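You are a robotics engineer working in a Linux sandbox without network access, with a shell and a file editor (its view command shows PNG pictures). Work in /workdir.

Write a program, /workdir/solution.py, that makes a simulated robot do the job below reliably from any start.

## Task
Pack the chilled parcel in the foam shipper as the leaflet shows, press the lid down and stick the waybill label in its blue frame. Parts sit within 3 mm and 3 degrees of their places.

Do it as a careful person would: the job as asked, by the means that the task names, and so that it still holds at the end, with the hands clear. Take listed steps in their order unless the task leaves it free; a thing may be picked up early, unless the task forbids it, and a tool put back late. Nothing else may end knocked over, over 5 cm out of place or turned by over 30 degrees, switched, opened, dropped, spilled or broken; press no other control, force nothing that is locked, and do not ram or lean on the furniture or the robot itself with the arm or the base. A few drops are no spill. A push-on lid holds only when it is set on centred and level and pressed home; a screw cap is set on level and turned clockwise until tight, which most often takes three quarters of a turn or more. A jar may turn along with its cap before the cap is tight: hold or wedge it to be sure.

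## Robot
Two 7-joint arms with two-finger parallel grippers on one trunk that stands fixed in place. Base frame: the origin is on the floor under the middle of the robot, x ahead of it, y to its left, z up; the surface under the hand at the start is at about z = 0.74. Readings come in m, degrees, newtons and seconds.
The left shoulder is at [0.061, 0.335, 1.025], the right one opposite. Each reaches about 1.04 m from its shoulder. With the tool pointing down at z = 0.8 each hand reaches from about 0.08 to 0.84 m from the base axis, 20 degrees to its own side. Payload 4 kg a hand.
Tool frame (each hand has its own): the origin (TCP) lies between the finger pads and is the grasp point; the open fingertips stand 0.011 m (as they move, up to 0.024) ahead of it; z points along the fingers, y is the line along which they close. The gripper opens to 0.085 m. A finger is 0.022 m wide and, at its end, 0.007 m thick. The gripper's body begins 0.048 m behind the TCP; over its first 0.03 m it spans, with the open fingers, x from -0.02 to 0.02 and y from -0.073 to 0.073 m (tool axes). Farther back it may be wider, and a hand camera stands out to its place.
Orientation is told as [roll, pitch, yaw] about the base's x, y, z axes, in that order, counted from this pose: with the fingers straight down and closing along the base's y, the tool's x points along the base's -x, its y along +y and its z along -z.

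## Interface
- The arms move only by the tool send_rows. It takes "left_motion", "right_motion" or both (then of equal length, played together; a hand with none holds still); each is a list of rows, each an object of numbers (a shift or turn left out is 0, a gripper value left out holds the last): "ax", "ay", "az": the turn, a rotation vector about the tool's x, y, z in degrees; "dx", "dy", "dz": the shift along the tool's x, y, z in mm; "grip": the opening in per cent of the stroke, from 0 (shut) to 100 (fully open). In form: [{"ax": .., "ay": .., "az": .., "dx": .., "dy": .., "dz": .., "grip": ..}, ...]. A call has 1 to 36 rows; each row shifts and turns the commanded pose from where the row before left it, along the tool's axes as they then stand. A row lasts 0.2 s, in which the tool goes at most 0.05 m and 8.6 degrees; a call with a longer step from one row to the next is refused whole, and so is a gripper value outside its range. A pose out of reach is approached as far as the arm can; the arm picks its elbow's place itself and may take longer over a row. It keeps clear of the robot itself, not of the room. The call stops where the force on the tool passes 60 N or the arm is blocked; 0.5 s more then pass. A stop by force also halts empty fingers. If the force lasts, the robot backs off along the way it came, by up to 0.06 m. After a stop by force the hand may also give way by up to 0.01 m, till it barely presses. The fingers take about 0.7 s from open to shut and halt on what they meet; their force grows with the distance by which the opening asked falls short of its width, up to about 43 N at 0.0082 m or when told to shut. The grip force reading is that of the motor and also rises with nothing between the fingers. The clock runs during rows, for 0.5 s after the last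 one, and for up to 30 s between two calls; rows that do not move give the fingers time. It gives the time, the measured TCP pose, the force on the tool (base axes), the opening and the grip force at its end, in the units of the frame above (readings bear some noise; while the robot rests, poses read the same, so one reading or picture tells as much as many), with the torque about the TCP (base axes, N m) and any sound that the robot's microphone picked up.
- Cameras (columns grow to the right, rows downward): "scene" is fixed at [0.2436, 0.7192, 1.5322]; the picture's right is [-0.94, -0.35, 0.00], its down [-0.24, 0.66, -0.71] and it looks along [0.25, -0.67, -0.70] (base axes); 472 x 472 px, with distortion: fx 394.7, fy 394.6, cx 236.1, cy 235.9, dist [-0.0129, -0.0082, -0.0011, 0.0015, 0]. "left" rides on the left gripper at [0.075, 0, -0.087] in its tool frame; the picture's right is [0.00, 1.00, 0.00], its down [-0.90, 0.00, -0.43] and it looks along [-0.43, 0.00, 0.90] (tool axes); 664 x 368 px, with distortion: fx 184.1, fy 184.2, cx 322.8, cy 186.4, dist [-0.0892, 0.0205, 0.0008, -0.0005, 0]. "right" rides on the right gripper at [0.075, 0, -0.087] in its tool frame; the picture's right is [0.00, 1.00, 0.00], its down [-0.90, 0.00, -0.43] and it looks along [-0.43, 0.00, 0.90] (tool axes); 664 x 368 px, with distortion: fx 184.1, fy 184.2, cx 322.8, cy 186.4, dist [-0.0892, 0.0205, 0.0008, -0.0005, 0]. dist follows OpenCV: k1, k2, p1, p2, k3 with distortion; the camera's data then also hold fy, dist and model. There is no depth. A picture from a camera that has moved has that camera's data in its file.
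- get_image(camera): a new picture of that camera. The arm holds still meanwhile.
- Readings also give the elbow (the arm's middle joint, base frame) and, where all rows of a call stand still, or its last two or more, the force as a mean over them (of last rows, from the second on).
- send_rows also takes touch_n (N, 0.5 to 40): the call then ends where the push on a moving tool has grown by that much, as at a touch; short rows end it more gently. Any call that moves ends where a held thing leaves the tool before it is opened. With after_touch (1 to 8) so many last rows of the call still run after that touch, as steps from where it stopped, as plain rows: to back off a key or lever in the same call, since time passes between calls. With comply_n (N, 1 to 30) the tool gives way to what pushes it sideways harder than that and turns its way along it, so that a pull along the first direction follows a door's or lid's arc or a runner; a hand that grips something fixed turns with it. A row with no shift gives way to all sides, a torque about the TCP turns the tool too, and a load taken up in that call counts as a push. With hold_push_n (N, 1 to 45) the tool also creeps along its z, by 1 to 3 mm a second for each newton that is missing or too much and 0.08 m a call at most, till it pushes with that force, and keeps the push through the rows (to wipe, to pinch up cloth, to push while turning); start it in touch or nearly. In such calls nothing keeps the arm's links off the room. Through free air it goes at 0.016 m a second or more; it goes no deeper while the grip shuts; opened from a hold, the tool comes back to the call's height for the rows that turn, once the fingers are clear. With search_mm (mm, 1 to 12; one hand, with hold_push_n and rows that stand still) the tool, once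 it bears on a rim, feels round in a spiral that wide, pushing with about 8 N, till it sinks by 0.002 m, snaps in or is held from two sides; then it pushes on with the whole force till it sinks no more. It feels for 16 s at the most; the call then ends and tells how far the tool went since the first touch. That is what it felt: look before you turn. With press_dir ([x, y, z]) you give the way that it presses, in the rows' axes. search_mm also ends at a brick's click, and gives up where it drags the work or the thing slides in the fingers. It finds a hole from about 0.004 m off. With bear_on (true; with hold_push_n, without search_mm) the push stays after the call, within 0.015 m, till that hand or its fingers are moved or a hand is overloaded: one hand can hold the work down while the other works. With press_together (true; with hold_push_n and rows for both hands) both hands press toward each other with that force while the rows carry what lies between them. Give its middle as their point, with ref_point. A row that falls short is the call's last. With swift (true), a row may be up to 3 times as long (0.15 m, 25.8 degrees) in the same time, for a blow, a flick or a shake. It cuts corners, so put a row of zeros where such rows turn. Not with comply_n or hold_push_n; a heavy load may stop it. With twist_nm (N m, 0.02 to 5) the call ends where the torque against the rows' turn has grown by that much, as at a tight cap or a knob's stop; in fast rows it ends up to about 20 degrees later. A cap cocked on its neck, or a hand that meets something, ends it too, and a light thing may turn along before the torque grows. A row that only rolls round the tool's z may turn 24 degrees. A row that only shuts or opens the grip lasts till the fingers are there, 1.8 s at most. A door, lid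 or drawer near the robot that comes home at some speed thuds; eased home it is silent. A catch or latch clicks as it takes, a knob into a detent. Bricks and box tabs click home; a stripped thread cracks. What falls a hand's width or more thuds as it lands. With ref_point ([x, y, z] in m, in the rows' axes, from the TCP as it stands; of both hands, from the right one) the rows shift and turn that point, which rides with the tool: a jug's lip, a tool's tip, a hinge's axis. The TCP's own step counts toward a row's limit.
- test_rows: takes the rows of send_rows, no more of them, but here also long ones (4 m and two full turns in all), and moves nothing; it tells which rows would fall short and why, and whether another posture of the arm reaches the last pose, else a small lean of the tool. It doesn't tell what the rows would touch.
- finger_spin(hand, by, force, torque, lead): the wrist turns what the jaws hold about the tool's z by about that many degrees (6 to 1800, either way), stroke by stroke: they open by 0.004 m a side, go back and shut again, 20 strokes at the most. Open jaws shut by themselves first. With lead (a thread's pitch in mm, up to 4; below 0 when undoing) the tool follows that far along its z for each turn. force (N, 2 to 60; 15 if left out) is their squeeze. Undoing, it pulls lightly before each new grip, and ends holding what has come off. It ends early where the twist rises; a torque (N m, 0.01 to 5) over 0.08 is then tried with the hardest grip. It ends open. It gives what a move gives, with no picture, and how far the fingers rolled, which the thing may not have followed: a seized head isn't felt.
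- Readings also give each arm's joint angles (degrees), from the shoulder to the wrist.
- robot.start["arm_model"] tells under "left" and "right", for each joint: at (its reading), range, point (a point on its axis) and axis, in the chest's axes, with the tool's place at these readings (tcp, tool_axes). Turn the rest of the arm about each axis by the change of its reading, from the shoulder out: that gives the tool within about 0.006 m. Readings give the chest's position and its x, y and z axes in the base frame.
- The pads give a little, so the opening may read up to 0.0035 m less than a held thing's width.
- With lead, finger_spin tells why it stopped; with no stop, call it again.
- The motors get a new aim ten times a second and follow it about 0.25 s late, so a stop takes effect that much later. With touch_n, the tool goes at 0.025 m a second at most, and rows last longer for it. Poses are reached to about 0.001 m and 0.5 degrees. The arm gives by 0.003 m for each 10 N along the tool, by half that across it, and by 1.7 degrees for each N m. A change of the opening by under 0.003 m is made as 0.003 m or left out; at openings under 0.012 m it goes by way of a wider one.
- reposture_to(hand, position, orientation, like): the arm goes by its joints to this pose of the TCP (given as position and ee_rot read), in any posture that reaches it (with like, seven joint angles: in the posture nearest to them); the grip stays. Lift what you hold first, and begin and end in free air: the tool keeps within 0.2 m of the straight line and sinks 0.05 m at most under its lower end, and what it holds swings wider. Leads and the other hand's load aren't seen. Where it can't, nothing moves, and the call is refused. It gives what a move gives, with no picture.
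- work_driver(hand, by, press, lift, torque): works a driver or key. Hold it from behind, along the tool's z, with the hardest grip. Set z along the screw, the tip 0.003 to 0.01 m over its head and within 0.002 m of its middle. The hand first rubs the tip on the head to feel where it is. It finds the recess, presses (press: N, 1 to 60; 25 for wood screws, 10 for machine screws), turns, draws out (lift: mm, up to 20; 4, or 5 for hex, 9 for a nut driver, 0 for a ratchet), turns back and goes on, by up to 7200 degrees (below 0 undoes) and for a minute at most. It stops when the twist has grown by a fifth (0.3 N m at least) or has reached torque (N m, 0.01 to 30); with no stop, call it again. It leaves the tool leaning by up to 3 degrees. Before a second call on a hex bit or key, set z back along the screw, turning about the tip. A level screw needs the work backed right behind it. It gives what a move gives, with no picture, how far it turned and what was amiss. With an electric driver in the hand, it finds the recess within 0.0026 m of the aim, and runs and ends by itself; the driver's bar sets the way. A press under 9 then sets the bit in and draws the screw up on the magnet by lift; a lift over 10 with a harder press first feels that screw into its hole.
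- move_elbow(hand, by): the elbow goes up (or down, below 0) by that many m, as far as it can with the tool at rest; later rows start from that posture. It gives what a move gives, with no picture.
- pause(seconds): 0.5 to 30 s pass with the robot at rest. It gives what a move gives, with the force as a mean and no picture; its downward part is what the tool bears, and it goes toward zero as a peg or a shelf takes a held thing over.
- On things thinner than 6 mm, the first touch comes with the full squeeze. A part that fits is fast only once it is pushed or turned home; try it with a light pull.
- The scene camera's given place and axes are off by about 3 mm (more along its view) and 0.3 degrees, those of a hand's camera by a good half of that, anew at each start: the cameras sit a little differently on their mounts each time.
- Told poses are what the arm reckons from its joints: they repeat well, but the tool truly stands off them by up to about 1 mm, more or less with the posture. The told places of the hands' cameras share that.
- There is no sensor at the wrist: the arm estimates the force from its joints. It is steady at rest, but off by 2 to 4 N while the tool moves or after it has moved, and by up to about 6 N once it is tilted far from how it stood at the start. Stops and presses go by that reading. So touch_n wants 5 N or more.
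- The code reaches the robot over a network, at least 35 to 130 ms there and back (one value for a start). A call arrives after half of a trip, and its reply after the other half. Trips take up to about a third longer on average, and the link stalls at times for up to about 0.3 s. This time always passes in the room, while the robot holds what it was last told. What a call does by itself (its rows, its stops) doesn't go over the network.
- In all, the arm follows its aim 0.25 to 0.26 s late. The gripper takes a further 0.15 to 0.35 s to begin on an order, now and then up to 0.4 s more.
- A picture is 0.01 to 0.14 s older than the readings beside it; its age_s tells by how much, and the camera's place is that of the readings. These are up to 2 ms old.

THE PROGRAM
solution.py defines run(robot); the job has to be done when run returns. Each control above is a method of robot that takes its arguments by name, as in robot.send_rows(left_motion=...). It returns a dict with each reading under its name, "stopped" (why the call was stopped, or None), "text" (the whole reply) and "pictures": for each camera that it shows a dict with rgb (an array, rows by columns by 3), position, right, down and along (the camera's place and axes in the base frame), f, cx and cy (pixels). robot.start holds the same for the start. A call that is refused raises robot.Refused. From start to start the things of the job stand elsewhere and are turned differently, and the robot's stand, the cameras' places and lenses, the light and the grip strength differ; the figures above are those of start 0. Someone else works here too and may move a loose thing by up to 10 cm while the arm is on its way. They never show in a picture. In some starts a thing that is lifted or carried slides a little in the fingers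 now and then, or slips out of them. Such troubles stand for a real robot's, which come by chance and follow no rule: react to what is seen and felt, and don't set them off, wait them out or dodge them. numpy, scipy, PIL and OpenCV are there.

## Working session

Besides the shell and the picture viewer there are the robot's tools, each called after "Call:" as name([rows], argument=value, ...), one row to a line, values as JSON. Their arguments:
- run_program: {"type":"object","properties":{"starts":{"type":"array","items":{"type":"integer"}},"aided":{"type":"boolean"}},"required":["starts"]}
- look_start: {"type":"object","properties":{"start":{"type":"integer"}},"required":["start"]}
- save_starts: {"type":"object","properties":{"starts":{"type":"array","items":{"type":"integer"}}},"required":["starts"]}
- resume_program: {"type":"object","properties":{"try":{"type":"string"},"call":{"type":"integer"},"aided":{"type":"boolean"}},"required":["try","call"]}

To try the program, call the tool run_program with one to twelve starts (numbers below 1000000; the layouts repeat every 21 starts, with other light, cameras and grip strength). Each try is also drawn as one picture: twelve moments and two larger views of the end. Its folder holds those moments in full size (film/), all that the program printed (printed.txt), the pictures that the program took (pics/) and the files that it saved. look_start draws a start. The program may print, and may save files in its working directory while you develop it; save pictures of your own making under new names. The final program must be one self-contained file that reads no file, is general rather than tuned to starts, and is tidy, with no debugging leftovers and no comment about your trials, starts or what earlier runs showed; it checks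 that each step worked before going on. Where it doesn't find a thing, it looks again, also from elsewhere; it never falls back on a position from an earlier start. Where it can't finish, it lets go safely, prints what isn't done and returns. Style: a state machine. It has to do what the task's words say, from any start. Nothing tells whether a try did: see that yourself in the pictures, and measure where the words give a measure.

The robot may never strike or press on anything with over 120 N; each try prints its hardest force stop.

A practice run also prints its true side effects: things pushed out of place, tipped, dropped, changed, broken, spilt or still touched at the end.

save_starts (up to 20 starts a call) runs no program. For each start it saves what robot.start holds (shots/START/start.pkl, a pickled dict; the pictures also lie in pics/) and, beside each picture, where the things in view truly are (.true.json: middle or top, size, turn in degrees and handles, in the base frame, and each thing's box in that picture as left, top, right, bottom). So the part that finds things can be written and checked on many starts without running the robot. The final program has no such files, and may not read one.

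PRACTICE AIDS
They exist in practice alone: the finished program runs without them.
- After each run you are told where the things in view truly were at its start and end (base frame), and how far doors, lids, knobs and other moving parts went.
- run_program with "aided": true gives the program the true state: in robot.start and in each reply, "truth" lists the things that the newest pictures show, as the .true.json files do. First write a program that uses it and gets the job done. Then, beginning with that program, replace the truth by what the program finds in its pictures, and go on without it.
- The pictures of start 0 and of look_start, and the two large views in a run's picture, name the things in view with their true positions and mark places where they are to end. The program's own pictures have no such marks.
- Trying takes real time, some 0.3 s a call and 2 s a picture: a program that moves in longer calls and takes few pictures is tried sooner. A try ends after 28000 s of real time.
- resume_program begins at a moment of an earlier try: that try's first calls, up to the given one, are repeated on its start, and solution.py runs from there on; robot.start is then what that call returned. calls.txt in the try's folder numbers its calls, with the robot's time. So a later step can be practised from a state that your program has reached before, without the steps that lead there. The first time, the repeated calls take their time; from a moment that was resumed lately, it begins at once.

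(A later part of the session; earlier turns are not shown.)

```bash
cd /workdir && cat src/p45_room.py src/p50_arm.py src/p60_plan.py
```

```text
# ---------------------------------------------------------------- the room

class Thing:
    """A thing of the job where it was last seen; `place` is its place in the shipper once it is packed."""

    def __init__(self, kind, pose):
        self.kind, self.pose, self.place = kind, pose, None


LEAFLET = Body((0.215, 0.05), 0, 0.31, (0.045, -0.05))
LEAFLET_FOOT = Pose((0, -0.064, 0), turn((1, 0, 0), 30))
NEXT_STATIONS = [Body((0.25, 0.2), 0, 0.10, (-0.73, 0.08)), Body((0.2, 0.1), 0, 0.27, (-0.78, -0.17)),
                 Body((0.2, 0.3), 0, 0.09, (0.85, 0.1))]
BACK_WALL = Body((1.0, 0.1), 0, 1.0, (0, -0.35))
TABLE_TOP = Body((2.0, 2.0), TABLE - 0.1, TABLE)
TRUNK = Body((0.13, 0.42), 0, 1.15)
DISPENSER = Body((0.060, 0.059), -LABEL_LEVEL, 0, (0.019, 0))


class Room:
    """What stands on the table. The fixed furniture is placed from the divider rack, whose y faces the robot."""

    def __init__(self):
        self.things, self.dispenser = [], None

    def all(self, kind):
        return [thing for thing in self.things if thing.kind is kind]

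    def one(self, kind):
        return next(iter(self.all(kind)), None)

    def loose(self, kind):
        return [thing for thing in self.all(kind) if not thing.place]

    def at(self, place):
        return next((thing for thing in self.things if thing.place is place), None)

    def in_shipper(self, pose):
        return bool((np.abs(self.one(SHIPPER).pose.local(pose.p)[:2]) < SHIPPER_HALF).all())

    def move(self, thing, pose):
        """Notes a thing's new pose. What is packed goes along with the shipper."""
        if thing.kind.period:
            spin = pose.yaw - thing.pose.yaw
            pose = pose @ Pose.flat(0, 0, 0, wrap(spin, thing.kind.period) - spin)
        if thing.kind is SHIPPER:
            for packed in self.things:
                if packed.place:
                    packed.pose = pose @ thing.pose.inv() @ packed.pose
        thing.pose = pose

    def obstacles(self, without=None):
        found = [(Pose(), [TABLE_TOP, TRUNK])] + [(t.pose, t.kind.bodies) for t in self.things if t is not without]
        if self.dispenser:
            found.append((self.dispenser, [DISPENSER]))
        for rack in self.all(RACK):
            found += [(rack.pose @ LEAFLET_FOOT, [LEAFLET]), (rack.pose, NEXT_STATIONS + [BACK_WALL])]
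        return found

    def gaps(self, points, without=None, heed=0.04):
        """The distances of these points from each obstacle that lies within `heed` of them."""
        gaps = [heed]
        for pose, bodies in self.obstacles(without):
            local = pose.local(points)
            low, high = local.min(0) - heed, local.max(0) + heed
            gaps += [body.distance(local).min() for body in bodies
                     if (body.centre + body.half > low).all() and (body.centre - body.half < high).all()]
        return np.array(gaps)

    def highest(self, without=None):
        return max([TABLE + 0.095] + [t.pose.p[2] + t.kind.height for t in self.things if t is not without])


# ---------------------------------------------------------------- the arms

DOWN = np.diag([-1.0, 1.0, -1.0])
HEADROOM = 0.02                         # between what is carried and the highest thing on the table


class Setback(Exception):
    """A step that didn't work out."""


def between(a, b, step, twist=0.0):
    """Poses along the straight way from a to b, at most `step` apart, turning by `twist` about the vertical."""
    rest = turn_vector(a.R.T @ turn(UP, -twist) @ b.R)
    count = int(np.ceil(max(np.linalg.norm(b.p - a.p) / step, (abs(twist) + np.linalg.norm(rest)) / 8, 1)))
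    return [Pose(a.p + (b.p - a.p) * t,
                 turn(UP, twist * t) @ a.R @ Rotation.from_rotvec(rest * t, degrees=True).as_matrix())
            for t in np.arange(1, count + 1) / count]


def rows(path):
    """The rows that lead from each pose to the next."""
    return [dict(zip(("dx", "dy", "dz", "ax", "ay", "az"), np.r_[1000 * a.local(b.p), turn_vector(a.R.T @ b.R)].tolist()))
            for a, b in zip(path, path[1:])]


class Link:
    """The robot's controls, and the newest readings."""

    def __init__(self, robot):
        self.robot, self.readings = robot, dict(robot.start)

    def call(self, control, **arguments):
        try:
            reply = getattr(self.robot, control)(**arguments)
        except self.robot.Refused as refusal:
            raise Setback(f"{control} was refused: {refusal}") from refusal
        self.readings.update(reply)
        return reply


class Arm:
    """One arm with its camera. `aim` is the pose that it was last sent to."""

    def __init__(self, link, hand):
        self.link, self.hand = link, hand
        chest = Pose(link.readings["chest position"], np.array(link.readings["chest axes"]).T)
        self.kinematics = Kinematics(link.readings["arm_model"][hand], chest)
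        self.aim, self.opening = self.pose, FULL_OPENING
        self.mount, self.gain, self.calibrated = Pose(), 1.0, False
        self.rest = Pose((0.42, 0.45 * self.kinematics.outward, 1.02), hand_axes(0))

    def reading(self, name):
        return self.link.readings[f"{self.hand}_{name}"]

    @property
    def pose(self):
        turned = Rotation.from_euler("xyz", self.reading("ee_rot"), degrees=True).as_matrix()
        return Pose(self.reading("position"), turned @ DOWN)

    @property
    def width(self):
        return self.reading("gripper_width")

    def is_at(self, pose, distance, angle):
        return np.linalg.norm(self.pose.p - pose.p) < distance and self.pose.angle_to(pose) < angle

    def follow(self, path, opening=None, **options):
        """Goes along the poses, one a row. Tells whether the hand came to the last one."""
        path = [self.aim] + path + path[-1:]
        motion = rows(path)
        if opening is not None:
            motion[0]["grip"], self.opening = 100 * opening / FULL_OPENING, opening
        for first in range(0, len(motion), 36):
            part = motion[first:first + 36]
            reply = self.link.call("send_rows", **{self.hand + "_motion": part}, **options)
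            self.aim = path[first + len(part)]
            came = not reply["stopped"] and self.is_at(self.aim, 0.012, 4)
            if not came or not self.is_at(self.aim, 0.0022, 1.2):
                self.aim = self.pose
            if not came:
                return False
        return True

    def can_follow(self, path):
        every = len(path) // 30 + 1
        motion = rows([self.aim] + path[every - 1::every] + path[-1:])
        return "fall short" not in self.link.robot.test_rows(**{self.hand + "_motion": motion})["text"]

    def line(self, goal, step=0.03, **options):
        return self.follow(between(self.aim, goal, step), **options)

    def go(self, goal, step=0.03, **options):
        if not self.line(goal, step, **options):
            raise Setback(f"the {self.hand} hand didn't get where it was sent")

    def lift(self, height, step=0.03, **options):
        return self.line(self.within_reach(self.aim.raised(height)), step, **options)

    def settle(self, goal):
        """Takes out what the hand stands off the goal, and gives the aim at which it stands best."""
        for _ in range(3):
            off = goal.p - self.pose.p
            if np.hypot(*off[:2]) < 0.0008 and abs(off[2]) < 0.0012 and self.pose.angle_to(goal) < 0.6:
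                break
            self.line(Pose(self.aim.p + 0.7 * off, goal.R))
        return self.aim

    def grip(self, opening):
        self.opening = opening
        self.link.call("send_rows", **{self.hand + "_motion": [{"grip": 100 * opening / FULL_OPENING}]})

    def reposture(self, goal):
        angles, _ = self.kinematics.posture(goal, 0.733)
        if angles is None:
            raise Setback(f"the {self.hand} arm can't reach there")
        orientation = Rotation.from_matrix(goal.R @ DOWN).as_euler("xyz", degrees=True)
        reply = self.link.call("reposture_to", hand=self.hand, position=goal.p.tolist(),
                               orientation=orientation.tolist(), like=angles.tolist())
        self.aim = goal if self.is_at(goal, 0.0022, 1.2) else self.pose
        if reply["stopped"]:
            raise Setback(f"the {self.hand} arm was stopped")

    def within_reach(self, pose):
        """The pose, drawn in level toward the shoulder as far as the arm's length demands."""
        wrist = self.kinematics.wrist(pose)
        spare = np.sqrt(max(0.727 ** 2 - wrist[2] ** 2, 0)) - np.hypot(*wrist[:2])
        return pose.moved(min(spare, 0) * unit(wrist * [1, 1, 0]))

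    def twist_to(self, goal):
        """The turn about the vertical to the goal that keeps the wrist's last joint within its range."""
        model = self.kinematics
        x, y, z, w = Rotation.from_matrix(goal.R @ self.aim.R.T).as_quat()
        twist = wrap(np.degrees(2 * np.arctan2(z, w)))
        angles, _ = model.posture(self.within_reach(goal), 0.733)
        if angles is None:
            return twist
        swing = wrap(bearing(model.wrist(goal)) - bearing(model.wrist(self.aim)))
        roll = swing + model.signs[6] * (self.reading("joint angles")[6] - angles[6])
        return roll + wrap(twist - roll)

    def route(self, first, last, twist, clearance):
        """The way across between two raised poses, bent where `clearance(pose)` finds too little room."""
        routes = []
        for back, up in ((0, 0), (0.05, 0), (0.1, 0), (0.05, 0.05), (0.15, 0.05), (-0.08, 0.05)):
            a, b = (pose.moved(np.array([-back, 0, up])) for pose in (first, last))
            across = [first] + between(first, a, 0.04) + between(a, b, 0.046, twist) + between(b, last, 0.04)
            across = [self.within_reach(pose) for pose in across]
            routes.append((min(map(clearance, across)), across))
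            if routes[-1][0] > 0.012:
                break
        return max(routes, key=lambda route: route[0])[1]

    def travel(self, goal, room, load=None, opening=None):
        """Goes up, across over everything on the table, and down to the goal."""
        shape, thing = hand_points(FULL_OPENING), load and load.thing
        if load:
            shape = np.vstack([shape, load.in_hand.at(thing.kind.corners)])
        level = room.highest(thing) + HEADROOM
        first, last = (pose.raised(max(0.0, level - pose.at(shape)[:, 2].min())) for pose in (self.aim, goal))
        near = self.twist_to(goal)
        for twist in (near, near - 360 * np.sign(near))[:1 + (abs(near) > 70)]:
            across = self.route(first, last, twist, lambda pose: room.gaps(pose.at(shape), thing).min())
            corners = [self.aim] + across + [goal]
            path = [pose for a, b in zip(corners, corners[1:]) if np.linalg.norm(a.p - b.p) > 2e-4 or a.angle_to(b) > 0.1
                    for pose in between(a, b, 0.048 if b in across[1:] else 0.03)] or [goal]
            if self.can_follow(path):
                break
        else:
            self.line(self.within_reach(first.raised(0.05)))
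            self.reposture(self.within_reach(last.raised(0.05)))
            path = between(self.aim, goal, 0.03)
        self.follow(path, opening)
        if self.link.readings["stopped"]:
            raise Setback(f"the {self.hand} arm was stopped on its way")
        if not self.is_at(goal, 0.0022, 1.2):
            self.go(goal)

    def retire(self, room):
        if not self.is_at(self.rest, 0.01, 5):
            self.travel(self.rest, room, opening=FULL_OPENING)

    def look(self, load=None):
        """A new view, without the fingers and what they carry."""
        view = View(self.link.robot.get_image(camera=self.hand)["pictures"][self.hand], self.mount, self.gain)
        view.hide_fingers(self.pose, self.width)
        if load:
            view.hide(load.held_corners())
        return view


# ---------------------------------------------------------------- grasps and places

class Place:
    """Where a part belongs, in the shipper's axes; it passes the rim shifted by `bias`.
    A place that isn't `packed` is a spot on the table, in the base's axes."""

    def __init__(self, kind, x, y, yaw=0.0, z=FLOOR, bias=(0, 0, 0), packed=True):
        self.kind, self.pose, self.bias, self.packed = kind, Pose.flat(x, y, z, yaw), np.array(bias, float), packed


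PACKING = ([Place(LONG_DIVIDER, 0, 0)]
           + [Place(SHORT_DIVIDER, 0.030 * a, 0, 90) for a in SIDES]
           + [Place(HONEY, 0, 0.0304 * b) for b in SIDES]
           + [Place(CHILLI, 0.0604 * a, 0.0304 * b) for a in SIDES for b in SIDES]
           + [Place(BRICK, 0.1075 * a, 0.0305 * b, 90, bias=(-0.002 * a, -0.001 * b, 0)) for a in SIDES for b in SIDES]
           + [Place(LID, 0, 0, z=LEDGE)])
LABEL_PLACE = Place(LABEL, 0, 0, z=LEDGE + LID_TOP)


class Grasp:
    """A way to hold a thing. The pads meet it at `x` along it and reach from the height `low` up to its top;
    `side` and `pitch` turn the hand in the thing's axes; a divider may be tipped by `lean` in its rack."""

    def __init__(self, kind, width, opening, release, low, side, pitch, x=0.0, lean=0.0, cost=0.0):
        self.width, self.opening, self.release = width, opening, release
        self.depth = kind.height - low
        axes, swing = hand_axes(side, pitch), np.radians(pitch)
        back = self.depth / 2 * np.cos(swing)
        contact = np.array([x, 0, low + back * np.cos(swing) + 0.011 * abs(np.sin(swing))])
        self.tool = Pose(contact - (tip_ahead(width) - back) * axes[:, 2], axes)
        self.tipped = Pose(R=turn((1, 0, 0), lean))
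        self.cost = cost + abs(pitch) / 12 + (pitch / 30) ** 2 + (pitch < 0) + abs(lean) / 3


def divider_grasps(kind, offsets):
    return [Grasp(kind, 0.003, 0.020, 0.014, low, side, pitch, x, lean, cost) for low, cost in ((0.014, 0), (0.022, 4))
            for side in (0, 180) for x in offsets for pitch in (0, 12, 24, 33, 42, -12, -24)
            for lean in (0, 3, -3, 6, -6, 9, -9)]


def bottle_grasps(kind):
    return [Grasp(kind, 0.035, 0.055, 0.047, 0.059, side, pitch) for side in range(0, 360, 30)
            for pitch in (0, 12, 24, 36, -15, -30)]


PITCHES = (0, 10, 20, 30, 40, -10, -20, -30)
GRASPS = {
    LONG_DIVIDER: divider_grasps(LONG_DIVIDER, (0.0,)),
    SHORT_DIVIDER: divider_grasps(SHORT_DIVIDER, (-0.030, -0.021, 0.021, 0.030)),
    CHILLI: bottle_grasps(CHILLI),
    HONEY: bottle_grasps(HONEY),
    BRICK: [Grasp(BRICK, 0.019, 0.036, 0.026, 0.0495, side, pitch) for side in (0, 180) for pitch in PITCHES],
    LID: [Grasp(LID, 0.041, FULL_OPENING, FULL_OPENING, LID_TOP + 0.001, side, pitch, x) for side in (0, 180)
          for x in (-HANDLE_AT, HANDLE_AT) for pitch in PITCHES],
}
# Grasps that only serve to set a thing down nearer by.
SPARE_GRASPS = {BRICK: [Grasp(BRICK, 0.055, 0.075, 0.07, 0.04, side, pitch) for side in (90, 270) for pitch in PITCHES]}


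class Plan:
    """One part's move: the arm and grasp that take it, and its place, turned by `spin`."""

    def __init__(self, arm, thing, grasp, place, spin, cost):
        self.arm, self.thing, self.grasp, self.place, self.spin, self.cost = arm, thing, grasp, place, spin, cost
        self.in_hand = grasp.tool.inv()

    def pick(self):
        return self.thing.pose @ self.grasp.tipped @ self.grasp.tool

    def note_hold(self, tool):
        """Notes where the thing sits in fingers that have shut on it at this pose: they square it to the pads."""
        self.in_hand.p[[0, 2]] = tool.local(self.thing.pose.p)[[0, 2]]

    def held_kind(self):
        return SQUEEZED_LID if self.thing.kind is LID and self.arm.width < 0.06 else self.thing.kind

    def held_corners(self):
        return (self.arm.pose @ self.in_hand).at(self.held_kind().corners)

    def target(self, room):
        frame = room.one(SHIPPER).pose if self.place.packed else Pose()
        return frame @ self.place.pose @ Pose.flat(0, 0, 0, self.spin)

    def put(self, room):
        return self.target(room) @ self.in_hand.inv()


def effort(room, arm, tool, opening, thing):
    """How awkward it is for the hand to come down to a pose: infinite if it is out of reach or blocked."""
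    cost = arm.kinematics.posture(tool, 0.727)[1] + (min(0, arm.kinematics.outward * tool.p[1] + 0.08) / 0.08) ** 2
    if np.isfinite(cost):
        cost += arm.kinematics.posture(tool.raised(0.04), 0.733)[1]
    if np.isfinite(cost):
        gaps = room.gaps(tool.at(hand_points(opening)), thing, heed=0.015)
        cost += np.inf if gaps.min() < 0.001 else 4 * ((1 - np.minimum(gaps, 0.015) / 0.015) ** 2).sum()
    return cost


def best_plan(room, arms, thing, grasps, target, place):
    """The easiest way to take a thing to the target pose, or None."""
    best, known = None, {}
    for arm in arms:
        for grasp in sorted(grasps, key=lambda grasp: grasp.cost):
            least = best.cost if best else np.inf
            cost = grasp.cost + 1.5 * arms.index(arm)
            if cost < least:
                cost += effort(room, arm, thing.pose @ grasp.tipped @ grasp.tool, grasp.opening, thing)
            for spin in range(0, 360, thing.kind.period or 30) if cost < least else ():
                tool = target @ Pose.flat(0, 0, 0, spin) @ grasp.tool
                key = (arm.hand, *np.round(tool.p, 4), *np.round(tool.R[:, 0], 3))
                if key not in known:
                    known[key] = effort(room, arm, tool, grasp.release, thing)
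                if cost + known[key] < least:
                    least = cost + known[key]
                    best = Plan(arm, thing, grasp, place, spin, least)
    return best


def staging_plan(room, arms, thing, target):
    """A way to set a thing down on a free spot from which it can be packed, or None."""
    kind = thing.kind
    spots = [Pose.flat(x, y, TABLE, yaw) for x in np.arange(0.34, 0.7, 0.04) for y in np.arange(-0.44, 0.45, 0.04)
             for yaw in (0, 45, 90, 135)[:4 if kind.period else 1]]
    spots.sort(key=lambda spot: np.linalg.norm(spot.p - thing.pose.p))
    free = (spot for spot in spots if np.sort(room.gaps(spot.at(kind.corners) + 0.02 * UP, thing))[1:2].min(initial=1) > 0.035)
    for spot in itertools.islice(free, 40):
        place = Place(kind, *spot.p[:2], spot.yaw, TABLE, packed=False)
        plan = best_plan(room, arms, thing, GRASPS[kind] + SPARE_GRASPS.get(kind, []), spot, place)
        if plan and best_plan(room, arms, Thing(kind, spot), GRASPS[kind], target, place):
            return plan
    return None
```

```bash
cd /workdir && cat src/p65_label.py; sed -n 1,230p src/p70_job.py
```

```text
# ---------------------------------------------------------------- handling the label

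LABEL_BITE = 0.018                      # how far the fingers reach over the label's short edge
LABEL_FREE = 2 * LABEL_HALF[0] - LABEL_BITE - 0.002
LABEL_OPENING = 0.028


def label_hold(x, height, slope, flip, swing=0.0):
    """A hand that holds a sheet by its faces, in the axes of the label or its frame: the fingertips are at x and
    `height`, and point along x and down by `slope`. `flip` tells on which side the camera is."""
    axes = hand_axes(swing + 90 * flip, 0, flip * (90 - slope))
    return Pose(np.array([x, 0, height]) - tip_ahead(0) * axes[:, 2], axes)


class LabelPlan:
    """The label's move: the arm, its pinch on the feeder, and the end of the frame from which it is laid."""

    def __init__(self, arm, flip, slope, swing, end, lay_slope):
        self.arm, self.end = arm, Pose.flat(0, 0, LID_TOP, end)
        self.pinch = label_hold(LABEL_BITE - LABEL_HALF[0], 0, slope, flip, swing)
        # The label hangs from the fingers. They come down in an arc round its far edge, which lays it out.
        arc = [(LABEL_HALF[0] + 0.003 - LABEL_FREE * np.cos(a), LABEL_FREE * np.sin(a))
               for a in np.radians(np.linspace(70, 9, 16))]
        self.laying = [label_hold(x, height, lay_slope, flip, swing) for x, height in [(arc[0][0], 0.135)] + arc]

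    def frame(self, room):
        return room.one(LID).pose @ self.end


def label_plan(room, arms):
    """The easiest way to take the label to its frame, or None."""
    label, best, least = room.one(LABEL), None, np.inf
    for arm, flip, swing in itertools.product(arms, SIDES, (0, 12, -12, 24, -24)):
        pinches, lays = [], []
        for slope in (15, 25, 35):
            tool = label.pose @ LabelPlan(arm, flip, slope, swing, 0, 40).pinch
            cost = sum(effort(room, arm, tool.moved(-back * label.pose.R[:, 0]), LABEL_OPENING, label) for back in (0, 0.03))
            pinches.append((cost / 2 + slope / 6, slope))
        for end, slope in itertools.product((0, 180), range(40, 81, 8)):
            plan = LabelPlan(arm, flip, 15, swing, end, slope)
            cost = sum(effort(room, arm, plan.frame(room) @ plan.laying[k], 0.0, label) for k in (0, -1))
            lays.append((cost / 2 + slope / 4, end, slope))
        cost = min(pinches)[0] + min(lays)[0] + abs(swing) / 2
        if cost < least:
            best, least = LabelPlan(arm, flip, min(pinches)[1], swing, *min(lays)[1:]), cost
    return best


def lookout(room, arm, spot, holder_poses):
    """A pose from which the arm's camera sees a spot, out of the way of the other hand, or None."""
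    other = spatial.KDTree(np.vstack([pose.at(hand_points(LABEL_OPENING)) for pose in holder_poses]))
    options = []
    for side, distance in itertools.product(range(0, 360, 20), (0.10, 0.13)):
        pose = Pose(spot - distance * heading(side) + 0.06 * UP, hand_axes(side, 35))
        gap = other.query(pose.at(hand_points(FULL_OPENING)))[0].min()
        if gap > 0.05:
            options.append((effort(room, arm, pose, FULL_OPENING, None) + 0.6 / gap + 50 * distance, pose))
    cost, pose = min(options, key=lambda option: option[0], default=(np.inf, None))
    return pose if np.isfinite(cost) else None


def ink(view, pose, half):
    """The print on a level patch, one value a millimetre: how much darker it is than its paper."""
    xs, ys = (np.arange(-round(1000 * h), round(1000 * h) + 1) / 1000 for h in half)
    uv = view.project(pose.at(np.stack(np.meshgrid(xs, ys, [0.0], indexing="ij"), -1)[:, :, 0]))
    light = cv2.GaussianBlur(view.sample(np.ascontiguousarray(view.rgb[..., 2]), uv), (0, 0), 1.0) + 1
    paper = cv2.morphologyEx(light, cv2.MORPH_CLOSE, np.ones((17, 17)))
    return (1 - light / paper) * cv2.erode(view.sample(view.clear, uv), np.ones((5, 5)))


class Print:
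    """The label's print, as a view shows it on the label at a known pose."""

    HALF, REACH = np.subtract(LABEL_HALF, 0.003), 0.02

    def __init__(self, view, pose):
        self.ink = ink(view, pose, self.HALF)

    def match(self, view, guess, start=-1.0):
        """The label's pose near the guess, from its print beyond x = start, and how well that agrees (0 to 1)."""
        skip = max(0, round(1000 * (start + self.HALF[0])))

        def trial(yaw):
            pose = guess @ Pose.flat(0, 0, 0, yaw)
            scores = cv2.matchTemplate(ink(view, pose, self.HALF + self.REACH)[skip:], self.ink[skip:], cv2.TM_CCOEFF_NORMED)
            fine = cv2.resize(scores, None, fx=5, fy=5, interpolation=cv2.INTER_CUBIC)
            x, y = (np.array(np.unravel_index(fine.argmax(), fine.shape)) - 2) / 5000 - self.REACH
            return float(fine.max()), yaw, pose @ Pose((x, y, 0))

        rough = max(map(trial, range(-10, 11, 2)))[1]
        score, _, pose = max(map(trial, rough + np.arange(-1.5, 1.6, 0.25)))
        return pose, score


# ---------------------------------------------------------------- the job

STOCK = {LID: 1, LABEL: 1, CHILLI: 4, HONEY: 2, BRICK: 4}
BENCH = (0.22, 0.96, -0.68, 0.60)
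DIVIDERS = (LONG_DIVIDER, SHORT_DIVIDER)
ANYHOW = freedoms(("shift", (1, 0, 0), 0.005), ("shift", (0, 1, 0), 0.005), ("shift", UP, 0.008),
                  ("turn", UP, 3), ("turn", (1, 0, 0), 3), ("turn", (0, 1, 0), 3))
IN_SHIPPER = freedoms(("shift", (1, 0, 0), 0.002), ("shift", (0, 1, 0), 0.002), ("shift", UP, 0.01), ("turn", UP, 3))
MOST_SETBACKS = 14


def around(point, radius):
    return point[0] - radius, point[0] + radius, point[1] - radius, point[1] + radius


def apart(a, b):
    return float(np.hypot(*(a.p - b.p)[:2]))


def racked(rack, views):
    """Fits of the dividers that stand in a rack at this pose."""
    fits = [(kind, Fit(kind.shape, rack @ Pose((0, slot, RACK_TOP)), views, reaches=(4, 2, 2)))
            for kind, slot in zip((LONG_DIVIDER, SHORT_DIVIDER, SHORT_DIVIDER), RACK_SLOTS)]
    return [(kind, fit) for kind, fit in fits if fit.good(0.3)]


def spot_shipper(views, area):
    """The rough pose of the open shipper, which the lid resembles, or None."""
    lids = [fit.pose for fit in LID.find(views, area) if fit.good(0.5)]
    spots = [pose for pose, score in SHIPPER.spot(views, area, 3)
             if score > 0.35 and not any(apart(pose, lid) < 0.08 for lid in lids)]
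    return spots[0] if spots else None


class Job:
    """A state machine: each state is a method that does one step, checks it and gives the next state.
    A step that fails raises a Setback, which leads to the state `recover`."""

    def __init__(self, robot):
        self.link, self.room = Link(robot), Room()
        self.arms = [Arm(self.link, hand) for hand in HANDS]
        self.views = {}
        self.plan = self.label_plan = self.print = None
        self.lid_pressed = self.label_pressed = False
        self.setbacks = self.surveys = 0

    def run(self, state=None):
        state = state or self.survey
        while state:
            try:
                state = state()
            except Setback as setback:
                print(f"{state.__name__}: {setback}")
                self.setbacks += 1
                state = self.recover if self.setbacks <= MOST_SETBACKS else self.give_up

    def use(self, arm):
        """Puts the other arm out of the way."""
        self.arms.sort(key=lambda other: other is not arm)
        self.arms[1].retire(self.room)

    # ---- finding things

    def survey(self):
        """Each arm looks over its half of the bench, each time from a little elsewhere."""
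        shift = np.array([(0, 0), (-0.09, 0.07), (0.04, -0.07)][self.surveys % 3])
        self.surveys += 1
        for arm in sorted(self.arms, key=lambda arm: -abs(arm.pose.p[1])):
            if arm in self.views:
                continue
            self.use(arm)
            out, views = arm.kinematics.outward, []
            for x, y, side in ((0.56, 0.42, -90), (0.56, 0.18, -90), (0.58, 0.04, 0)):
                pose = Pose((x + shift[0], out * (y + shift[1]), 1.03), hand_axes(out * side))
                arm.travel(arm.within_reach(pose), self.room, opening=FULL_OPENING)
                views.append(arm.look())
            if not arm.calibrated:
                self.calibrate(arm, views)
            self.views[arm] = views
        return self.take_stock

    def calibrate(self, arm, views):
        """Takes the camera's colour cast from the table, and its mount error from close looks at the shipper."""
        gain = (TABLE_COLOUR / np.median(np.vstack([view.table_colours() for view in views]), 0)).astype(np.float32)
        arm.gain = arm.gain * gain
        for view in views:
            view.rgb *= gain
        pose = spot_shipper(views, BENCH)
        if not pose:
            raise Setback("the shipper isn't in sight")
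        for side, height in ((-60, 0.92), (10, 0.90), (100, 0.88)):
            axes = hand_axes(-arm.kinematics.outward * side)
            arm.travel(arm.within_reach(Pose(pose.p - 0.025 * axes[:, 0], axes).at_height(height)), self.room)
            views.append(arm.look())
        mount, pose = calibrate(views, SHIPPER.shape, pose, arm.mount)
        fits = [Fit(SHIPPER.shape, pose, [view], ON_LEVEL / 100, reaches=(2,)) for view in views]
        if any(fit.seen > 100 and fit.share < 0.5 for fit in fits) or not all(fit.good() for fit in fits[-3:]):
            raise Setback("the shipper's pictures don't agree")
        arm.mount, arm.calibrated = mount, True
        self.room.things = [Thing(SHIPPER, pose)]

    def take_stock(self):
        """Notes all things that aren't packed yet."""
        room, views, self.views = self.room, sum(self.views.values(), []), {}
        racks = [fit.pose if fit.pose.R[0, 1] < 0 else fit.pose @ Pose.flat(0, 0, 0, 180)
                 for fit in RACK.find(views, BENCH, 3)]
        if racks and not room.one(RACK):
            room.things.append(Thing(RACK, max(racks, key=lambda pose: sum(fit.share for _, fit in racked(pose, views)))))
        if not room.one(RACK):
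            raise Setback("the divider rack isn't in sight")
        room.things = [thing for thing in room.things if thing.place or thing.kind in (SHIPPER, RACK)]
        rack = room.one(RACK).pose
        room.things += [Thing(kind, fit.pose) for kind, fit in racked(rack, views)]
        area = (*BENCH[:2], rack.p[1] - 0.52, rack.p[1] + 0.58)
        for kind, count in STOCK.items():
            fits = [fit for fit in kind.find(views, area, count + 1) if not room.in_shipper(fit.pose)]
            room.things += [Thing(kind, fit.pose) for fit in fits[:count - len(room.all(kind))]]
        for label in room.loose(LABEL):
            room.dispenser = label.pose = label.pose if label.pose.R[0, 0] > 0 else label.pose @ Pose.flat(0, 0, 0, 180)
        return self.choose

    def locate(self, thing, views, radius=0.14):
        """Notes where these views show the thing and its like nearby. Tells whether they show the thing."""
        kind, room = thing.kind, self.room
        if kind in DIVIDERS or room.in_shipper(thing.pose):
            fit = Fit(kind.shape, thing.pose, views, reaches=(6, 3, 2))
            if fit.good():
                room.move(thing, fit.pose)
            return fit.good()
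        loose = room.loose(kind)
        fits = [fit for fit in kind.find(views, around(thing.pose.p, radius), len(loose) + 1, [thing.pose])
                if fit.good() and not room.in_shipper(fit.pose)]
        for other, fit in sorted(itertools.product(loose, fits), key=lambda pair: apart(pair[0].pose, pair[1].pose)):
            if other in loose and fit in fits and apart(other.pose, fit.pose) < (1.5 * radius if other is thing else 0.02):
                room.move(other, fit.pose)
                loose.remove(other)
                fits.remove(fit)
        return thing not in loose

    def sight_shipper(self, view):
        """Notes where this view shows the shipper, or its lid once that is on. Tells whether it is about where it was."""
        shipper = self.room.one(SHIPPER)
        top = self.room.at(PACKING[-1]) or shipper
        fit = Fit(top.kind.shape, top.pose, [view], reaches=(7, 4, 2, 2))
        if fit.good():
            self.room.move(shipper, fit.pose @ top.pose.inv() @ shipper.pose)
        return fit.good()

    def look_round(self, spot, load=None):
        """Two views of a spot from above, with the working arm."""
        arm, views = self.arms[0], []
        ahead = bearing(spot - arm.kinematics.shoulder)
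        for side in sorted((ahead - 45, ahead + 45), key=lambda side: -heading(side) @ arm.aim.R[:, 0]):
            pose = Pose(spot - 0.12 * heading(side), hand_axes(side, 0 if load else 20)).at_height(1.0)
            arm.travel(arm.within_reach(pose), self.room, load)
            views.append(arm.look(load))
        return views

    def seek(self):
        """Looks for a thing that was moved or has fallen."""
        thing = self.plan.thing
        if not self.locate(thing, self.look_round(thing.pose.p), 0.2):
            self.room.things.remove(thing)
        return self.choose

    def seek_shipper(self):
        room, load = self.room, self.plan if self.holding() else None
        shipper = room.one(SHIPPER)
        top, area = room.at(PACKING[-1]) or shipper, around(shipper.pose.p, 0.16)
        views = self.look_round(shipper.pose.p, load)
        fits = top.kind.find(views, area, base=top.pose.p[2])
        if not fits or not fits[0].good():
            raise Setback("the shipper isn't in sight")
        room.move(shipper, fits[0].pose.at_height(TABLE))
        return self.carry if load else self.choose

    # ---- packing

    def choose(self):
        """Picks the next step of the leaflet."""
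        room, shipper, self.plan = self.room, self.room.one(SHIPPER), None
        place = next((place for place in PACKING if not room.at(place)), None)
        if not place:
            if not self.lid_pressed:
                return self.press_lid
            if room.at(LABEL_PLACE):
                return self.finish if self.label_pressed else self.press_label
            return self.sight_label if room.one(LABEL) else self.look_again
        loose = sorted(room.loose(place.kind), key=lambda thing: apart(thing.pose, shipper.pose))
        target = shipper.pose @ place.pose
        plans = itertools.chain((best_plan(room, self.arms, thing, GRASPS[thing.kind], target, place) for thing in loose),
                                (staging_plan(room, self.arms, thing, target) for thing in loose))
        self.plan = next(filter(None, plans), None)
        return self.approach if self.plan else self.look_again

    def look_again(self):
        return self.survey if self.surveys < 5 else self.give_up

    def approach(self):
        plan, arm = self.plan, self.plan.arm
        self.use(arm)
        planned = plan.thing.pose
        arm.travel(arm.within_reach(plan.pick().raised(plan.grasp.depth + 0.018)), self.room, opening=plan.grasp.opening)
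        if not self.locate(plan.thing, [arm.look()]):
            raise Setback(f"the {plan.thing.kind.name} isn't where it was")
        if apart(planned, plan.thing.pose) > 0.008 or planned.angle_to(plan.thing.pose) > 8:
            return self.choose
        return self.take

    def take(self):
        plan, arm = self.plan, self.plan.arm
        pick = plan.pick()
        arm.go(pick.raised(plan.grasp.depth + 0.005))
        if not arm.line(pick, 0.005, touch_n=10):
            raise Setback("the fingers met something")
        arm.settle(pick)
        arm.grip(0)
        if plan.thing.kind is LID:
            arm.follow([arm.aim])
        if not self.holding():
            raise Setback(f"the fingers missed the {plan.thing.kind.name}")
        if not plan.grasp.tipped.tilt:
            plan.note_hold(arm.pose)
        arm.line(arm.aim.moved((plan.thing.pose @ plan.grasp.tipped).R[:, 2] * 0.02), 0.007)
        return self.carry

    def holding(self):
        plan = self.plan
```

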